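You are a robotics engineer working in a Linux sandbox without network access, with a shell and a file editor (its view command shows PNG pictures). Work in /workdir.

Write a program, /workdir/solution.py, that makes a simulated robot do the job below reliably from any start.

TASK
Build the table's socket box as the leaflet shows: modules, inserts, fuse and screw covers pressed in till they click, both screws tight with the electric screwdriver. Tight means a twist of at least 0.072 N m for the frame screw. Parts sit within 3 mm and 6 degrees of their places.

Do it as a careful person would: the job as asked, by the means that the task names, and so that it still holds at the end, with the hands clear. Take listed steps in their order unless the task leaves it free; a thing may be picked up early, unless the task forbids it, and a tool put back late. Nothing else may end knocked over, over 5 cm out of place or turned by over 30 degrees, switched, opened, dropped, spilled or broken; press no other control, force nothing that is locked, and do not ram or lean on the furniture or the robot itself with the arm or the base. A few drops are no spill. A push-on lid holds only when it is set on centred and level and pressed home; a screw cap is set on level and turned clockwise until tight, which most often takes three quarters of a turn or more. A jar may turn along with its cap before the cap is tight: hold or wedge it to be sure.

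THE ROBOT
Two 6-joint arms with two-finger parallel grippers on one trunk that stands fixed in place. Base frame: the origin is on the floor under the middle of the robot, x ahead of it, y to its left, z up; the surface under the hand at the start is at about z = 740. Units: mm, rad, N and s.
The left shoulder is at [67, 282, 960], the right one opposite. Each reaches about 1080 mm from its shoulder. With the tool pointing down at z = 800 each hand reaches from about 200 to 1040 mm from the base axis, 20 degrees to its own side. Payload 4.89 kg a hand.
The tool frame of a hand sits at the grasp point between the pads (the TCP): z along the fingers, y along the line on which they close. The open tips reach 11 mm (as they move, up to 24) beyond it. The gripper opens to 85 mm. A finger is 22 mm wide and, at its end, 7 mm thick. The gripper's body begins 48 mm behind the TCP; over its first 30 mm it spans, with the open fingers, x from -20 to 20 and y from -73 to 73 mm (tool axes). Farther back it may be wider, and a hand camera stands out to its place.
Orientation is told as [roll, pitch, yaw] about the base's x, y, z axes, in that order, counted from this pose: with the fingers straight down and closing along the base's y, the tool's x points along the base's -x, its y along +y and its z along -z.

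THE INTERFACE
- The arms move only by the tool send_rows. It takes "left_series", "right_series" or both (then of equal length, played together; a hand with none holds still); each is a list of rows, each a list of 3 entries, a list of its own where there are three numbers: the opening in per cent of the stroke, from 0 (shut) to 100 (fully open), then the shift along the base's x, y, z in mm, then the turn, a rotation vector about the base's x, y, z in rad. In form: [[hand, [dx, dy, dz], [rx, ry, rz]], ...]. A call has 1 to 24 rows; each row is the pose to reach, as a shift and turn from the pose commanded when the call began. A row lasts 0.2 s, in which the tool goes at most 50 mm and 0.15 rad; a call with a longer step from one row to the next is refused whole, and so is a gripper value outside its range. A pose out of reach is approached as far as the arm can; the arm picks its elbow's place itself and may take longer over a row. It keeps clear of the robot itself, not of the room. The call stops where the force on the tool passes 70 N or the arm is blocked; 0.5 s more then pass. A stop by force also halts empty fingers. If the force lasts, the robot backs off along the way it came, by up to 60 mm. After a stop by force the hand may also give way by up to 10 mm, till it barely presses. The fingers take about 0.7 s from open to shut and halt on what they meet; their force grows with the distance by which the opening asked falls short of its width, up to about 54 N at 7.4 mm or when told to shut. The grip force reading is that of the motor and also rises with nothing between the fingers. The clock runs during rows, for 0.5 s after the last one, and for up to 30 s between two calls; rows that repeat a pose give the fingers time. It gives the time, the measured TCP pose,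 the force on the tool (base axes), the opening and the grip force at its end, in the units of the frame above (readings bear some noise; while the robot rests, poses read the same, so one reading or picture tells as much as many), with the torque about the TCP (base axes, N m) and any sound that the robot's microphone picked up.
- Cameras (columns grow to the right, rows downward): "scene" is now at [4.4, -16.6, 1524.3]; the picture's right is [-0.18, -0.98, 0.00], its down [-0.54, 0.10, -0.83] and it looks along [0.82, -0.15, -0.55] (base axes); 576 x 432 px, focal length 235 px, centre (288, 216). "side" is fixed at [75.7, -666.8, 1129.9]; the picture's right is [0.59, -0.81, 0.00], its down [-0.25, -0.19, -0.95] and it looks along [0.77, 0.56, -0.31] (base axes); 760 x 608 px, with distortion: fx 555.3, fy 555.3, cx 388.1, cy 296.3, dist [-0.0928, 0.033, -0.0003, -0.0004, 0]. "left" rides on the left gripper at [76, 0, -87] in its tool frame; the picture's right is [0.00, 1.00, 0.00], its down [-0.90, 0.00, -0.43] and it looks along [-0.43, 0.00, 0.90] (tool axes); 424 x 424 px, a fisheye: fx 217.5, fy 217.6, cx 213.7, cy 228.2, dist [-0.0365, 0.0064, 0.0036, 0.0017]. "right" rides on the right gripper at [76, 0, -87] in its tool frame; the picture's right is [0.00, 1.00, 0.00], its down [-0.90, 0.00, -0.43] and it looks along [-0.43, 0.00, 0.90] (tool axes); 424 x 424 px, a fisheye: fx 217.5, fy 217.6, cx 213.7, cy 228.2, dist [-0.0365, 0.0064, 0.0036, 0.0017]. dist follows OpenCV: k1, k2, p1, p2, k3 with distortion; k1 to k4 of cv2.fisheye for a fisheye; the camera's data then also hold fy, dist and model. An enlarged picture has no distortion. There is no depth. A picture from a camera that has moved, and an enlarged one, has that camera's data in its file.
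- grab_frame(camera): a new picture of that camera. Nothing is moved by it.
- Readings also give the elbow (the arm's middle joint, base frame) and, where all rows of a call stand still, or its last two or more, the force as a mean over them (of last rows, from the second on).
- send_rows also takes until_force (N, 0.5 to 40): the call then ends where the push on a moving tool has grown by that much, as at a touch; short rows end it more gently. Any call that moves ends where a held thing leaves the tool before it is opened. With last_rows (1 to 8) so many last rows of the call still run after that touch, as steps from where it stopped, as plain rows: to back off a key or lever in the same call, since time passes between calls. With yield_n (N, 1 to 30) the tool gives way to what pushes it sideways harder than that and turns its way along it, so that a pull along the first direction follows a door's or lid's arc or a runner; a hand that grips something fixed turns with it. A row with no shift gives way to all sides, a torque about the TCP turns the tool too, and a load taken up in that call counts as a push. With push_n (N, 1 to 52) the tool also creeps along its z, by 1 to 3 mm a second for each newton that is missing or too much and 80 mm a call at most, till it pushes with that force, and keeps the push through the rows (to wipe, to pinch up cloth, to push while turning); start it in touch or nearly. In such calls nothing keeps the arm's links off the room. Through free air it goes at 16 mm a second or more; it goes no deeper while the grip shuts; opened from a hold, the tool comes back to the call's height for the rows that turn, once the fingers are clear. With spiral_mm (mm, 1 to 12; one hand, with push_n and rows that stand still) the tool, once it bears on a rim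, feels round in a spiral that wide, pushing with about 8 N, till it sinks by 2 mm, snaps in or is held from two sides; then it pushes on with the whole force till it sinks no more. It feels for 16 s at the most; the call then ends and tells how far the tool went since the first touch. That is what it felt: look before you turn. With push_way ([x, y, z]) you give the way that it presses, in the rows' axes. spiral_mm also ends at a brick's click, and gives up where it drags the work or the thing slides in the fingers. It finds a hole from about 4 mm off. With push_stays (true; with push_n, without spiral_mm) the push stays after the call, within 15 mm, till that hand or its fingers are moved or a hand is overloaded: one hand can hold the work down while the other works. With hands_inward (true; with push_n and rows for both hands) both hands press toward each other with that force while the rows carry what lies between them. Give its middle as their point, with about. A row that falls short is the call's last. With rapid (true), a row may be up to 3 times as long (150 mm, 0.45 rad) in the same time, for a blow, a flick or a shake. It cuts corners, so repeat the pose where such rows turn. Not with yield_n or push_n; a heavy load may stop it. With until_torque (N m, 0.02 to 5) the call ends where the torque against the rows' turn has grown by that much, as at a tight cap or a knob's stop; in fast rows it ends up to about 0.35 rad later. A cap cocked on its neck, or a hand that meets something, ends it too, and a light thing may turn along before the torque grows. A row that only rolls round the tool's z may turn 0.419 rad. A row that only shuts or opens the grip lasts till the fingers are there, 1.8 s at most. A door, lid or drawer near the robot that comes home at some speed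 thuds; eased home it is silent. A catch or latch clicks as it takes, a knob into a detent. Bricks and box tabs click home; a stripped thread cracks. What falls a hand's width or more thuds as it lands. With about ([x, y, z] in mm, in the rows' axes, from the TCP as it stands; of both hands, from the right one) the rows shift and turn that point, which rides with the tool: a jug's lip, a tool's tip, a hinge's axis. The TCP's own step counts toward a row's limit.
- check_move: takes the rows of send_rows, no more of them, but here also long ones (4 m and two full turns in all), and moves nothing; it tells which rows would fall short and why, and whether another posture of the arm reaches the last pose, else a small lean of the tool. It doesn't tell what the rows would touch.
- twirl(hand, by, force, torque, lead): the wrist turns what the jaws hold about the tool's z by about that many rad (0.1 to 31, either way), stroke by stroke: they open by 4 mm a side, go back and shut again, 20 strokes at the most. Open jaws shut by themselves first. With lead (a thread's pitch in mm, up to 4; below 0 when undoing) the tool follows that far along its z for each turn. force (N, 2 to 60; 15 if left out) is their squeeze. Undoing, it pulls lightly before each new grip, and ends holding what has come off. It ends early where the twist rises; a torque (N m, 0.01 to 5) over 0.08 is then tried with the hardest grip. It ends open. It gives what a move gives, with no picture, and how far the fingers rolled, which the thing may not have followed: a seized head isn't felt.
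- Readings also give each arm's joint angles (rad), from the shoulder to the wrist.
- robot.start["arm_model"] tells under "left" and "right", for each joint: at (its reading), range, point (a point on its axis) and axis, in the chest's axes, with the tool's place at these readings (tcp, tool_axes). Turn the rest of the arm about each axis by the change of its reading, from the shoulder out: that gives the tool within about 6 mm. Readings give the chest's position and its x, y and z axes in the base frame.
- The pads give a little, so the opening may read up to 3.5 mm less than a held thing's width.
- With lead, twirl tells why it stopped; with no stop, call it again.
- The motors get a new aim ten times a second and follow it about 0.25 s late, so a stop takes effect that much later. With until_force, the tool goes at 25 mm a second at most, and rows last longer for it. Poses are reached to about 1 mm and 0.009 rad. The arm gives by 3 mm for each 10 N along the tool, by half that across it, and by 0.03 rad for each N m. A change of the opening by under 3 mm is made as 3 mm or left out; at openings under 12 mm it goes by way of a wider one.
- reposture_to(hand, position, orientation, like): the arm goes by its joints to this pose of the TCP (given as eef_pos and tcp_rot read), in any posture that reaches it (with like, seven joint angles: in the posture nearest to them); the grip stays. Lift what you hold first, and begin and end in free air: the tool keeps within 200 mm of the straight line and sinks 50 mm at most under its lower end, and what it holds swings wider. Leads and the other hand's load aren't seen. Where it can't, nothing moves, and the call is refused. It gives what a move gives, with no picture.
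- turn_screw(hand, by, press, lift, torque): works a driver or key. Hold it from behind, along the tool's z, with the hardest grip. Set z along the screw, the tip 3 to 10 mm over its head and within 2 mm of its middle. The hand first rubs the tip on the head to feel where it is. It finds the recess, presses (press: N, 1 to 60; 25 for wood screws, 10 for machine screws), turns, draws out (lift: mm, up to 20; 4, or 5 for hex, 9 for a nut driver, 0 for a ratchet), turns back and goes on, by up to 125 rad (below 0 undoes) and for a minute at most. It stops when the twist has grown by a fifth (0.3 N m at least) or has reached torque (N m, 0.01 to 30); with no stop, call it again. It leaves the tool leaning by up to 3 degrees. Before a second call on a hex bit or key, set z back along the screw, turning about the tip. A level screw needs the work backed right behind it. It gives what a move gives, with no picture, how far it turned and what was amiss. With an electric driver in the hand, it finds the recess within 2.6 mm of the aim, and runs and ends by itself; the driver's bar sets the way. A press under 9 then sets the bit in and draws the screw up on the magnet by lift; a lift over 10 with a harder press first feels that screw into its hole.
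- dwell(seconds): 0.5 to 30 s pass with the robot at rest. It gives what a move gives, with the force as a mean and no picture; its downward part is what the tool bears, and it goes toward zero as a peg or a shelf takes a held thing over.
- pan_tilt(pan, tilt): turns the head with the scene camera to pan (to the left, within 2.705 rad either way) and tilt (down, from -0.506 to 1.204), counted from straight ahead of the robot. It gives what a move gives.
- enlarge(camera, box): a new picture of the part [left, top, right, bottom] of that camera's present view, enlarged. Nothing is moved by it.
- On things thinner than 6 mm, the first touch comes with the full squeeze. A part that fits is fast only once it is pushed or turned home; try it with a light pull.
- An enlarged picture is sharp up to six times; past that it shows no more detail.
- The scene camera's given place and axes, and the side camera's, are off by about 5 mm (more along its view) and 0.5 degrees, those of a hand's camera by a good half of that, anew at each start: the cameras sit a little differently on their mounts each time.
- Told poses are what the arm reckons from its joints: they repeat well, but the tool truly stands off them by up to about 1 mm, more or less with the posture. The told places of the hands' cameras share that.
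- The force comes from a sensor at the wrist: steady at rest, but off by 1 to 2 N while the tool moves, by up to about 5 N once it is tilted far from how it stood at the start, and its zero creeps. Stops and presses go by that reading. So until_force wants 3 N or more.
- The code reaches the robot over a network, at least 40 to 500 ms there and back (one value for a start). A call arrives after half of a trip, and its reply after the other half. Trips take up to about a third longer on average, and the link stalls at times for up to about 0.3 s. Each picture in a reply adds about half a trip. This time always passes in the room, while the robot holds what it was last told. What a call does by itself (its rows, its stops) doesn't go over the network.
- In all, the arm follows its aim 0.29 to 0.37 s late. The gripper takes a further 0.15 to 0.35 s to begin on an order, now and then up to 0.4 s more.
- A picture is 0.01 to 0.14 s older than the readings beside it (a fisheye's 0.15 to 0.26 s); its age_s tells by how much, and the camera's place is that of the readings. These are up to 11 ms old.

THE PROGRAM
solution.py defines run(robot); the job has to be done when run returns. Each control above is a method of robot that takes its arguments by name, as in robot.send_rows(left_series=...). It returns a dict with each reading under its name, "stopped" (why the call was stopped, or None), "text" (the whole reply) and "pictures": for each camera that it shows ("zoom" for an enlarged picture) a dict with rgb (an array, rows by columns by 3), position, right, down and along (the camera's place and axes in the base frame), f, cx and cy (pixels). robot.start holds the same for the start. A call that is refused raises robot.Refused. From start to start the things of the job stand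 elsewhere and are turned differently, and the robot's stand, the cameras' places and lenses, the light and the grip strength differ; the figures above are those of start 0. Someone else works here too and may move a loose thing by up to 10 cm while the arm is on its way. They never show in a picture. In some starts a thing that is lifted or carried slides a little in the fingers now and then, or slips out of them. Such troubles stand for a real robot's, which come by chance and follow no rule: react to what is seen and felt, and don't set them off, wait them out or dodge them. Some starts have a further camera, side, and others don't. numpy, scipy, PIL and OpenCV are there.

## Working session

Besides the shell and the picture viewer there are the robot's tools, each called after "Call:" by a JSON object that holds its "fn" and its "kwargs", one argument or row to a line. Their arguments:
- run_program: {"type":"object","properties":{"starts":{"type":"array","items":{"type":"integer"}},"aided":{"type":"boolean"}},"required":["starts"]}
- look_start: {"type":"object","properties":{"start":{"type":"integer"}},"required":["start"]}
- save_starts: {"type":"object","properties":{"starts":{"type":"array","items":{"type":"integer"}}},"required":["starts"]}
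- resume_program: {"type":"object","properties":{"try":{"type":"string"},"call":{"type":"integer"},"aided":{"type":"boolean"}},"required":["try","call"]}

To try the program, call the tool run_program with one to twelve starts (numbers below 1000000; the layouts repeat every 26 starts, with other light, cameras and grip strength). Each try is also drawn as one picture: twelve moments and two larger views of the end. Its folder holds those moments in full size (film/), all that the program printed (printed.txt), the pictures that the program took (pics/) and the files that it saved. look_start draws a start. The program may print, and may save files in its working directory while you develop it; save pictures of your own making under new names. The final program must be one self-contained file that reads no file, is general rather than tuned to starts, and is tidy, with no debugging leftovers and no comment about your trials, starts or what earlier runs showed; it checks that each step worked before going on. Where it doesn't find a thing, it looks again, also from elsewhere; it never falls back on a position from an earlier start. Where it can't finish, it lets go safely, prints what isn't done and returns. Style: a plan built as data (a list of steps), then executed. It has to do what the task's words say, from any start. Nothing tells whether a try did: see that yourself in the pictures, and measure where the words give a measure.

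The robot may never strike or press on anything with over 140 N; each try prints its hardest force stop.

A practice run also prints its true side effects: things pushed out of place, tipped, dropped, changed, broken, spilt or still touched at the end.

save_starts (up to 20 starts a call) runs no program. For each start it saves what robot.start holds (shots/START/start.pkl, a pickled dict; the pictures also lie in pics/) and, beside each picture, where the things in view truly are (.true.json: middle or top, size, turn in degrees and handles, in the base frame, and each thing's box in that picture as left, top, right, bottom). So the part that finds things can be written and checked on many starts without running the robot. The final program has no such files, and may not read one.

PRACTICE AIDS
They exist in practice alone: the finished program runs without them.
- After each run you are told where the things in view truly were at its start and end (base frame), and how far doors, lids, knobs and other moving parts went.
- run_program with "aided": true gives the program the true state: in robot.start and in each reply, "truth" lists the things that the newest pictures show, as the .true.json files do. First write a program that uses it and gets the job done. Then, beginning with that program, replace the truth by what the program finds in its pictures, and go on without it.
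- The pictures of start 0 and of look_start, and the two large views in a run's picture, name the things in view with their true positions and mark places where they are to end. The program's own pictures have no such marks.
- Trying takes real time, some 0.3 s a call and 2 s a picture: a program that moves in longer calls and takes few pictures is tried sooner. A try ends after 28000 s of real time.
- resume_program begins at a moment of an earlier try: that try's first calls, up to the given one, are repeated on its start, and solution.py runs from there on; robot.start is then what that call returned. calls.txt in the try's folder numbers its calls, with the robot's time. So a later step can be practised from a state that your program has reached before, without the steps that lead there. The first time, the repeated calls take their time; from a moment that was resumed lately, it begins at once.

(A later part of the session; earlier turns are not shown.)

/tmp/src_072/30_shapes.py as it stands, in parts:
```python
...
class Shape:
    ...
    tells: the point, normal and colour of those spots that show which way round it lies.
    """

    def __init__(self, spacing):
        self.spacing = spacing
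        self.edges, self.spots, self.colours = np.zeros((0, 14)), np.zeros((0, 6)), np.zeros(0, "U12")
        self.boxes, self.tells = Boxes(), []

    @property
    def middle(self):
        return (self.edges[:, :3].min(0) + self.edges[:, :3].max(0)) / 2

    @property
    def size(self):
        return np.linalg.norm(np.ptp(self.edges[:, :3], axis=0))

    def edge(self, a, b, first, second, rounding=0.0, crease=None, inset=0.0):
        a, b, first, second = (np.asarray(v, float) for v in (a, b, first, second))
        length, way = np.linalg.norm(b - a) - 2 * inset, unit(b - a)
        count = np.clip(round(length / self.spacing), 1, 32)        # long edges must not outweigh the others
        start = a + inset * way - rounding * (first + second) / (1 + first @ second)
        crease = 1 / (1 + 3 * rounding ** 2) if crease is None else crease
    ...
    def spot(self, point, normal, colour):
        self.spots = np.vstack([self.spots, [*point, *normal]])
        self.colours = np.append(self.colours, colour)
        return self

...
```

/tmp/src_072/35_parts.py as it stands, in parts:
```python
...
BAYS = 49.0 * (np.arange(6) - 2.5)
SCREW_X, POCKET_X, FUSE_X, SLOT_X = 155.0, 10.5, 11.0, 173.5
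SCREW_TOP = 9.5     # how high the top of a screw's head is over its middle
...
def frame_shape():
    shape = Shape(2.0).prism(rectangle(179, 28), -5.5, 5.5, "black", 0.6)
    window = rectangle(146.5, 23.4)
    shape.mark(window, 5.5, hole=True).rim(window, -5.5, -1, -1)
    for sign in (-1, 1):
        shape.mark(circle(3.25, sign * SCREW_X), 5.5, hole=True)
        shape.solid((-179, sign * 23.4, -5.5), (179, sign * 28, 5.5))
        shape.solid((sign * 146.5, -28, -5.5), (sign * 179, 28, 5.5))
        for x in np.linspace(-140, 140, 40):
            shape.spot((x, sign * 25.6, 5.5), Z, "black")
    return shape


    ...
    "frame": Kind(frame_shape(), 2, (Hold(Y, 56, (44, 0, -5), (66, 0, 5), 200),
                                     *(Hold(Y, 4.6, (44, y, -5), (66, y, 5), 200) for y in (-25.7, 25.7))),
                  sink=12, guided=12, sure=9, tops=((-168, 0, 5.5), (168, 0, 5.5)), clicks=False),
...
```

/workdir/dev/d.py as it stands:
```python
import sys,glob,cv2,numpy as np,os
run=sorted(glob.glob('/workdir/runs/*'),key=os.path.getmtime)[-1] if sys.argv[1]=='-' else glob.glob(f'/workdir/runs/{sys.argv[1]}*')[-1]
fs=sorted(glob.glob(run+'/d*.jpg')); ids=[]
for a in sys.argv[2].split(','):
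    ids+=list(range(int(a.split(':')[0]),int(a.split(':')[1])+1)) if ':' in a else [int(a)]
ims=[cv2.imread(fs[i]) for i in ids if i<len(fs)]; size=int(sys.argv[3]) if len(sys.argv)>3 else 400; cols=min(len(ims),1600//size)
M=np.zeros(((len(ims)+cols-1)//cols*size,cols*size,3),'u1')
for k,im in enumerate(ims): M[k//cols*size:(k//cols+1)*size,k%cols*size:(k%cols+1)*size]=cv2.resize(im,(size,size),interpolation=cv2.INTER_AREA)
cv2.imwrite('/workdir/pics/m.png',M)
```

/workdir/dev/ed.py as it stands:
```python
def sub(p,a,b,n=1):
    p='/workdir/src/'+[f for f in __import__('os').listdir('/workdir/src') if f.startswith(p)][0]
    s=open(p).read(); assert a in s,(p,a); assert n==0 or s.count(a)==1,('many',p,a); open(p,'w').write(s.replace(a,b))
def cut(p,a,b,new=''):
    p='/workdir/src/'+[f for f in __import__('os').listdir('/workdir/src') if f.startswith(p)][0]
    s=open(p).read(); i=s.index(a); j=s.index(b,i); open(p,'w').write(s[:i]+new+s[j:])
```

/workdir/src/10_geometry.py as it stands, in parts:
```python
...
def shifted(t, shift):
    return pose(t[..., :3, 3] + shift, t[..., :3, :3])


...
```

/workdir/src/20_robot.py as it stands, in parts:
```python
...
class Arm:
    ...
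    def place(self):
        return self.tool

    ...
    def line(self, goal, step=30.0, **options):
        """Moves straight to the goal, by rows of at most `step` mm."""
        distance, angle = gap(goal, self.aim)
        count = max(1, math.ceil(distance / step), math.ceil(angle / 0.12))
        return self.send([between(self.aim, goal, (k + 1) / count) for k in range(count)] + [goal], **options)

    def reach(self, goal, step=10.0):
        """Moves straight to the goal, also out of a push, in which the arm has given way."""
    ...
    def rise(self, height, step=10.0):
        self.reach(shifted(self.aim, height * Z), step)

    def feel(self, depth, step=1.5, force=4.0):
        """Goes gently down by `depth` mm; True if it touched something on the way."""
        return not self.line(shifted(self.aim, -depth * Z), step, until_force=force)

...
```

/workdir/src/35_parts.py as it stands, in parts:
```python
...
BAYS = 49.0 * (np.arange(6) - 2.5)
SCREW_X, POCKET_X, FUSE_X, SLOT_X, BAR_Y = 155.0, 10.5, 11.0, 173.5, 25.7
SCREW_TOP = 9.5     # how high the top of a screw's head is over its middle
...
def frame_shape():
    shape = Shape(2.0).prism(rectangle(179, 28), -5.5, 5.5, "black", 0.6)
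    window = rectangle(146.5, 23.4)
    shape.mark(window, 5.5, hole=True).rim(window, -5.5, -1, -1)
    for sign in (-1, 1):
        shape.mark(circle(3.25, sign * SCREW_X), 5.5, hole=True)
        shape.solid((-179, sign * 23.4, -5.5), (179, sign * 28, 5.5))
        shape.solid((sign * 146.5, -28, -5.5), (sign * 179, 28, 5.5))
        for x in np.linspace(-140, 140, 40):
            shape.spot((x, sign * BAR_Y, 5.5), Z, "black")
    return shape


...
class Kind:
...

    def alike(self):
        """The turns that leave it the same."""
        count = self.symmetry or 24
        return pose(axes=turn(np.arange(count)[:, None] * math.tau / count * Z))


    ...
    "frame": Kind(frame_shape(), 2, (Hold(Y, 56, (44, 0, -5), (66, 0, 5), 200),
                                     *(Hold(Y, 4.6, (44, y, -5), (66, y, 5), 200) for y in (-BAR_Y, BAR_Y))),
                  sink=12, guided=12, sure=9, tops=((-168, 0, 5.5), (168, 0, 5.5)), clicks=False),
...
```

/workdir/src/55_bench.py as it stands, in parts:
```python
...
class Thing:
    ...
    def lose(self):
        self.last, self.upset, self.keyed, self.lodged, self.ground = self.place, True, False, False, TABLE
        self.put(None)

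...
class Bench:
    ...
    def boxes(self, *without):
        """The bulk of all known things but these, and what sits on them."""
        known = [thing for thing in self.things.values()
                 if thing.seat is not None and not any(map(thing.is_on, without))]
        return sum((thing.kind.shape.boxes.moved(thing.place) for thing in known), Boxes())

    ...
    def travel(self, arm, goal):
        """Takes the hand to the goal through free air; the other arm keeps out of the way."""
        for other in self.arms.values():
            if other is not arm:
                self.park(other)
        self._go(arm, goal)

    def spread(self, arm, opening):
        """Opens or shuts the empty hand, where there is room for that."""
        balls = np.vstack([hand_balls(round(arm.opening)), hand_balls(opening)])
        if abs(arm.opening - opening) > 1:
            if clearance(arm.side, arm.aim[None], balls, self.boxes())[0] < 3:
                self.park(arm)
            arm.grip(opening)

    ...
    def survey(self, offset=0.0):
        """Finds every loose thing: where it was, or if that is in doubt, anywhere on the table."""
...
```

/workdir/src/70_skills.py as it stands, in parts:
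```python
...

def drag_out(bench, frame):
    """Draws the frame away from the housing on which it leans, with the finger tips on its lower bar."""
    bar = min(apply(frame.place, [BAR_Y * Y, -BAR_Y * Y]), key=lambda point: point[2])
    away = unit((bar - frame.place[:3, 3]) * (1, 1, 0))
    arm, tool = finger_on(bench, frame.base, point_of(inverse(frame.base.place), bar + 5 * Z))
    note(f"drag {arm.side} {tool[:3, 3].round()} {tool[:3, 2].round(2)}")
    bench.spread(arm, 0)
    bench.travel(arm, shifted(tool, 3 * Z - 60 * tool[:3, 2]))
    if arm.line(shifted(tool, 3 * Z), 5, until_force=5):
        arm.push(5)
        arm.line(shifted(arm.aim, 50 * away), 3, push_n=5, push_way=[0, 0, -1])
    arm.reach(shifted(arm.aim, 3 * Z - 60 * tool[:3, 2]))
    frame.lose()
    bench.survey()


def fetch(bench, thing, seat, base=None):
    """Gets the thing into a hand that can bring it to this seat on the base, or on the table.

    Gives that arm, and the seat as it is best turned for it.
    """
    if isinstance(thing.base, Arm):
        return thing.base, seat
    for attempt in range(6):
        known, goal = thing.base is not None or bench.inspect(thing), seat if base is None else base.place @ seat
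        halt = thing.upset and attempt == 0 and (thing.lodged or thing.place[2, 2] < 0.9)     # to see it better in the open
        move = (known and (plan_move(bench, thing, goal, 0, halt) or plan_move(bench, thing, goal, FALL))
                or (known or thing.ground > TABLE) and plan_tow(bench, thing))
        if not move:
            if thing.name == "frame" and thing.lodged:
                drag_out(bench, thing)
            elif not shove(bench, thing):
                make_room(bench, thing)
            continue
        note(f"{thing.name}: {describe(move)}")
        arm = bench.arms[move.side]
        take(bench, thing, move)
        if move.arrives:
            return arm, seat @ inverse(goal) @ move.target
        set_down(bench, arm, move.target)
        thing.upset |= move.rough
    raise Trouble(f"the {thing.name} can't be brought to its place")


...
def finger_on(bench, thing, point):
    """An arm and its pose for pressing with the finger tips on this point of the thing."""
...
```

```bash
cd /workdir; cut -c1-210 runs/077_start63/trace.txt | awk 'NR<0 || /^[^ ]|^  [^ ]/ {print} /push_n/ {print}' ; grep -A8 '^drag' runs/077_start63/trace.txt | cut -c1-200 | head -30; python3 dev/d.py 077_start63 0:7 400
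```

```text
found frame 0.00 False
found askew 0.73 [791.  37. 767.] [-0.   -0.92  0.39]
found cover 1 0.91 [737. -47. 745.]
found aloft 0.00 False
found screw 1 0.71 [712.  64. 750.]
found aloft 0.74 [ 636. -114.  798.]
  state [791.  37. 767.] ground 740.0 lodged True
drag right [778.  38. 775.] [ 0.5  -0.02 -0.87]
      r n5 d[0. 0. 0.] at [778.4  37.9 773. ] err [ 0.57 -0.08 -5.06] [ 1. -1. -1.] F[0. 0. 1.] w0.0 {'push_n': 5, 'push_way': [0, 0, -1]}  
      r n18 d[-50.    1.8   0. ] at [729.   39.6 765.3] err [ 0.57 -0.11 -7.7 ] [ 1. -7.  0.] F[3. 0. 5.] w0.0 {'push_n': 5, 'push_way': [0, 0, -1]}  
found frame 0.00 False
found askew 0.56 [774.  34. 807.] [0.06 0.97 0.25]
found cover 1 0.90 [737. -47. 745.]
found aloft 0.00 False
found screw 1 0.75 [718.  62. 744.]
found aloft 0.76 [ 642. -113.  797.]
frame: r w12 0>0 c0.6 via [670. 104.] z0
  #0 confirm frame 0.54 [ 9.7  5.  -0. ]
  take: touched None floor 82.6 force [0. 1. 0.]
  take: width 0.0 force [0. 1. 0.] seat [ 0.1 -0.   0.3]
found frame 0.00 False
found askew 0.53 [774.  39. 802.] [0.02 0.97 0.22]
found cover 1 0.90 [737. -48. 745.]
found aloft 0.00 False
found screw 1 0.81 [718.  62. 744.]
found aloft 0.72 [ 638. -113.  798.]
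  state [774.  39. 802.] ground 740.0 lodged True
frame: l w12 0>0 c0.6 via [670. -24.] z0
  #1 confirm frame 0.62 [ 7.9 -5.8 -0.1]
  take: touched None floor 78.5 force [ 0.  0. -1.]
  take: width 0.0 force [ 0.  0. -0.] seat [-0.5 -0.4  0.3]
found frame 0.00 False
found askew 0.56 [779.  36. 788.] [0.19 0.92 0.34]
found cover 1 0.83 [737. -46. 748.]
found aloft 0.68 [728. -48. 796.]
found screw 1 0.74 [718.  63. 744.]
found aloft 0.61 [1012.   80.  792.]
  state [779.  36. 788.] ground 740.0 lodged True
frame: l w12 15>15 c0.6 via [670.  40.] z0
  #2 confirm frame 0.61 [  6.4 -15.5   0. ]
  take: touched None floor 60.8 force [ 0.  0. -0.]
  take: width 0.0 force [ 0.  0. -0.] seat [-0.1 -0.   0.2]
found frame 0.00 False
found askew 0.59 [786.  37. 769.] [0.01 0.95 0.33]
found cover 1 0.85 [737. -47. 745.]
found aloft 0.58 [809. 212. 796.]
found screw 1 0.80 [717.  63. 744.]
found aloft 0.77 [705.  62. 797.]
  state [786.  37. 769.] ground 740.0 lodged True
frame: l w12 15>15 c0.7 via [670. 120.] z0
  #3 confirm frame 0.60 [ 1.3 -1.  -0. ]
  take: touched None floor 41.9 force [ 1. -1.  0.]
  take: width 10.8 force [ 0. -1.  0.] seat [-0.2 -0.   0. ]
  #4 held 0.27 [-0.  0.  0.] 0.0 true-est [ 7.9 -2.8 -0.3] tilt 90/71
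  set down True -7.5
drag right [778.  38. 775.] [ 0.5  -0.02 -0.87]
      r n1 d[0. 0. 0.] at [ 460.1 -450.  1049.8] err [ 0.15 -0.12 -0.27] [1. 0. 0.] F[-0.  0. -1.] w0.0   
      l n12 d[-440.  -70.   15.] at [ 459.9  449.6 1049.9] err [-0.1 -0.4 -0.1] [0. 0. 2.] F[ 0. -0. -1.] w85.2   
      r n20 d[ 194.9  330.9 -148.8] at [ 654.7 -118.5  901.2] err [-0.13  0.47  0.02] [-4. -2. -4.] F[-0. -0.  0.] w0.0   
      r n7 d[ 80.9 137.3 -61.8] at [735.8  18.9 839.9] err [0.09 0.51 0.5 ] [-1.  6. -3.] F[-0.  0.  1.] w0.0   
      r n2 d[12.2 20.7 -9.4] at [747.6  39.2 829.9] err [-0.36 -0.01 -0.14] [-0. -1. -2.] F[-0.  0.  1.] w0.0 {'until_force': 9}  
      r n14 d[ 30.   -1.3 -52. ] at [777.5  38.1 778.1] err [-0.4   0.15  0.05] [ 1. -1. -1.] F[0. 0. 1.] w0.0 {'until_force': 5}  
      r n5 d[0. 0. 0.] at [778.4  37.9 773. ] err [ 0.57 -0.08 -5.06] [ 1. -1. -1.] F[0. 0. 1.] w0.0 {'push_n': 5, 'push_way': [0, 0, -1]}  
      r n18 d[-50.    1.8   0. ] at [729.   39.6 765.3] err [ 0.57 -0.11 -7.7 ] [ 1. -7.  0.] F[3. 0. 5.] w0.0 {'push_n': 5, 'push_way': [0, 0, -1]}  
```

View /workdir/pics/m.png

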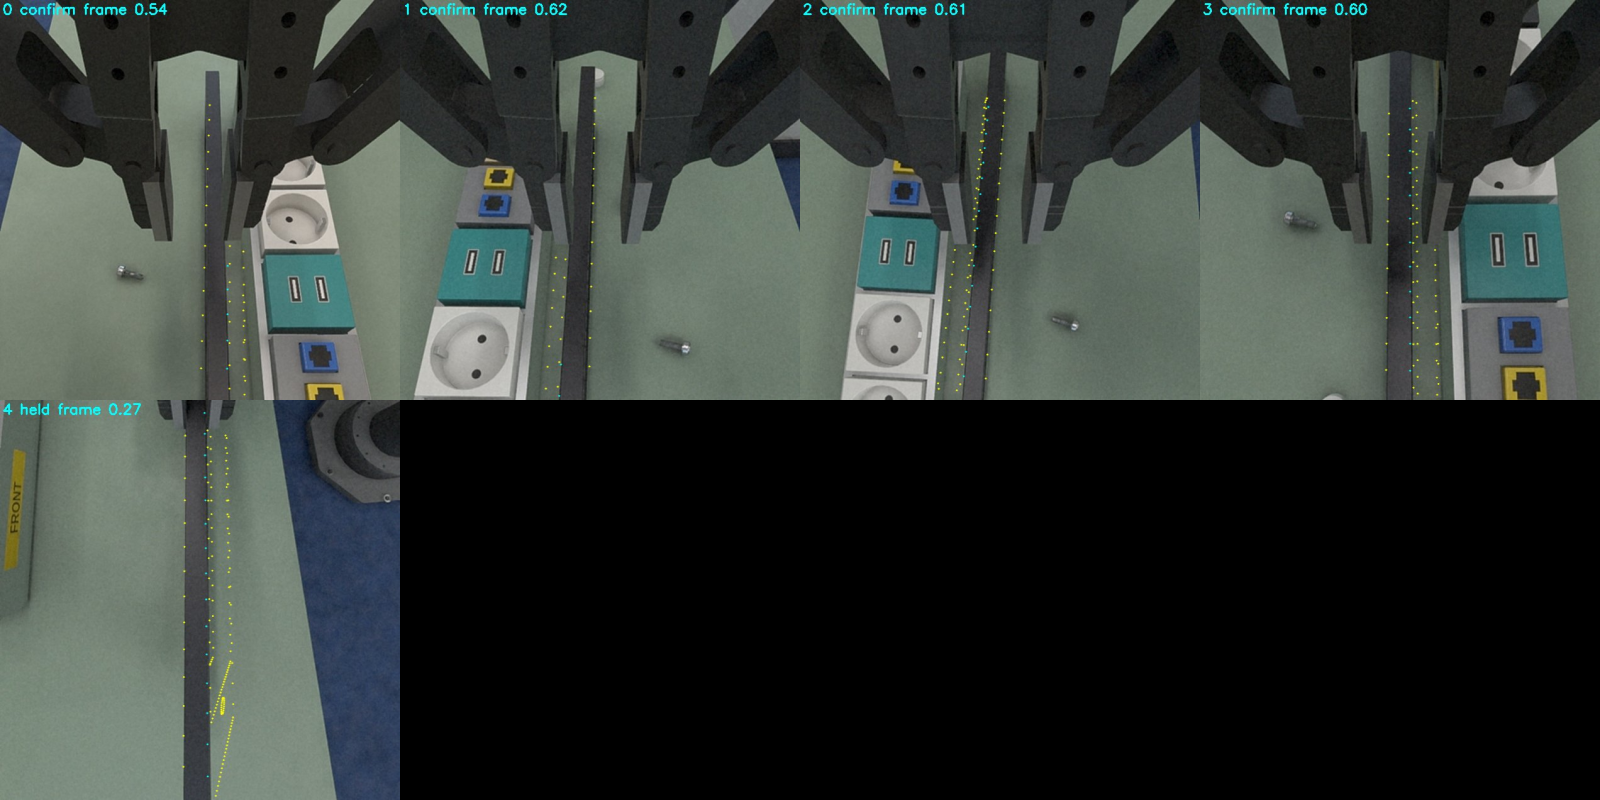

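```bash
cd /workdir; python3 - <<'E'
exec(open('/workdir/dev/ed.py').read())
cut('70','def drag_out(bench, frame):','def fetch(bench, thing, seat, base=None):','''def unprop(bench, frame):
    """Lets down a frame that leans on the housing: the finger tips in a mains socket draw that away from it."""
    housing, socket = bench["housing"], bench["mains 2"]
    way = np.sign((housing.place - frame.place)[:3, 3] @ housing.place[:3, 1]) * housing.place[:3, 1]
    arm, tool = finger_on(bench, socket, socket.kind.tops[0] + 2 * Z)
    bench.spread(arm, 0)
    bench.travel(arm, shifted(tool, 25 * Z))
    if not arm.feel(25):
        arm.line(shifted(arm.aim, 55 * way), 4, until_force=15)
        arm.reach(shifted(arm.aim, -6 * way))
    arm.rise(40)
    housing.lose()
    frame.lose()
    bench.survey()


''')
sub('70','drag_out(bench, thing)','unprop(bench, thing)')
sub('35','SCREW_X, POCKET_X, FUSE_X, SLOT_X, BAR_Y = 155.0, 10.5, 11.0, 173.5, 25.7','SCREW_X, POCKET_X, FUSE_X, SLOT_X = 155.0, 10.5, 11.0, 173.5')
sub('35','for y in (-BAR_Y, BAR_Y)','for y in (-25.7, 25.7)')
sub('35','shape.spot((x, sign * BAR_Y, 5.5)','shape.spot((x, sign * 25.6, 5.5)')
sub('55','''    def alike(self):
        return self.kind.alike()''','''    @property
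    def known(self):
        return self.seat is not None and (not isinstance(self.base, Thing) or self.base.known)

    def alike(self):
        return self.kind.alike()''')
sub('55','''        known = [thing for thing in self.things.values()
                 if thing.seat is not None and not any(map(thing.is_on, without))]''','''        known = [thing for thing in self.things.values() if thing.known and not any(map(thing.is_on, without))]''')
E
grep -n 'seat is None\|seat is not None' src/[4-8]*.py; sed -n '/^def housing_shape/,/^def /p' src/35_parts.py; sed -n '/    def add/,/^$/p' src/30_shapes.py
```

```text
src/55_bench.py:39:        return self.seat is not None and (not isinstance(self.base, Thing) or self.base.known)
src/55_bench.py:67:        return [thing for thing in self.things.values() if thing.kind.holds and thing.base is None and thing.seat is not None]
src/55_bench.py:184:            if thing.seat is not None:
src/55_bench.py:191:            if thing.name == "driver" and thing.seat is None:
src/55_bench.py:195:            elif thing.seat is None:
src/55_bench.py:235:        if thing.seat is None:
def housing_shape():
    end = np.array([(179, -28), (179, -10.5), (173.5, -10.5), (173.5, -15.5), (164.5, -15.5),
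                    (164.5, 15.5), (173.5, 15.5), (173.5, 10.5), (179, 10.5), (179, 28)])
    outline = np.vstack([end, -end])
    shape = Shape(2.0).solid((-179, -28, -20), (179, 28, -12))
    for a, b, normal in shape.sides(outline, 20):
        shape.edge(a, b, Z, normal, inset=0.3)
    shape.walls(rectangle(179, 28), -20, 20, None).face(outline, 20, "aluminium")
    for x in BAYS:
        shape.mark(rectangle(23, 23, x), 20, "aluminium", hole=True)
    for x in BAYS[1:] - 24.5:
        shape.solid((x - 1.5, -28, -20), (x + 1.5, 28, 20))
    for sign in (-1, 1):
        shape.mark(circle(2.7, sign * SCREW_X), 20, hole=True)
        shape.solid((-179, sign * 23, -20), (179, sign * 28, 20))
        shape.solid((sign * 145.5, -28, -20), (sign * 179, 28, 20))
    for x in (-139, -145, -133, -87, -81, -75):
        shape.tell((x, -28, 2.5), -Y, "label").tell((-x, 28, 2.5), Y, "not label")
    return shape


def frame_shape():
    def add(self, other, place):
        """Takes in another shape, which stands at this place."""
        for name in ("edges", "spots"):
            rows = getattr(other, name).copy()
            for first in range(0, min(12, rows.shape[1]), 3):
                rows[:, first:first + 3] = rows[:, first:first + 3] @ place[:3, :3].T
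            rows[:, :3] += place[:3, 3]
            setattr(self, name, np.vstack([getattr(self, name), rows]))
        self.colours = np.concatenate([self.colours, other.colours])
        self.boxes += other.boxes.moved(place)
        return self
```

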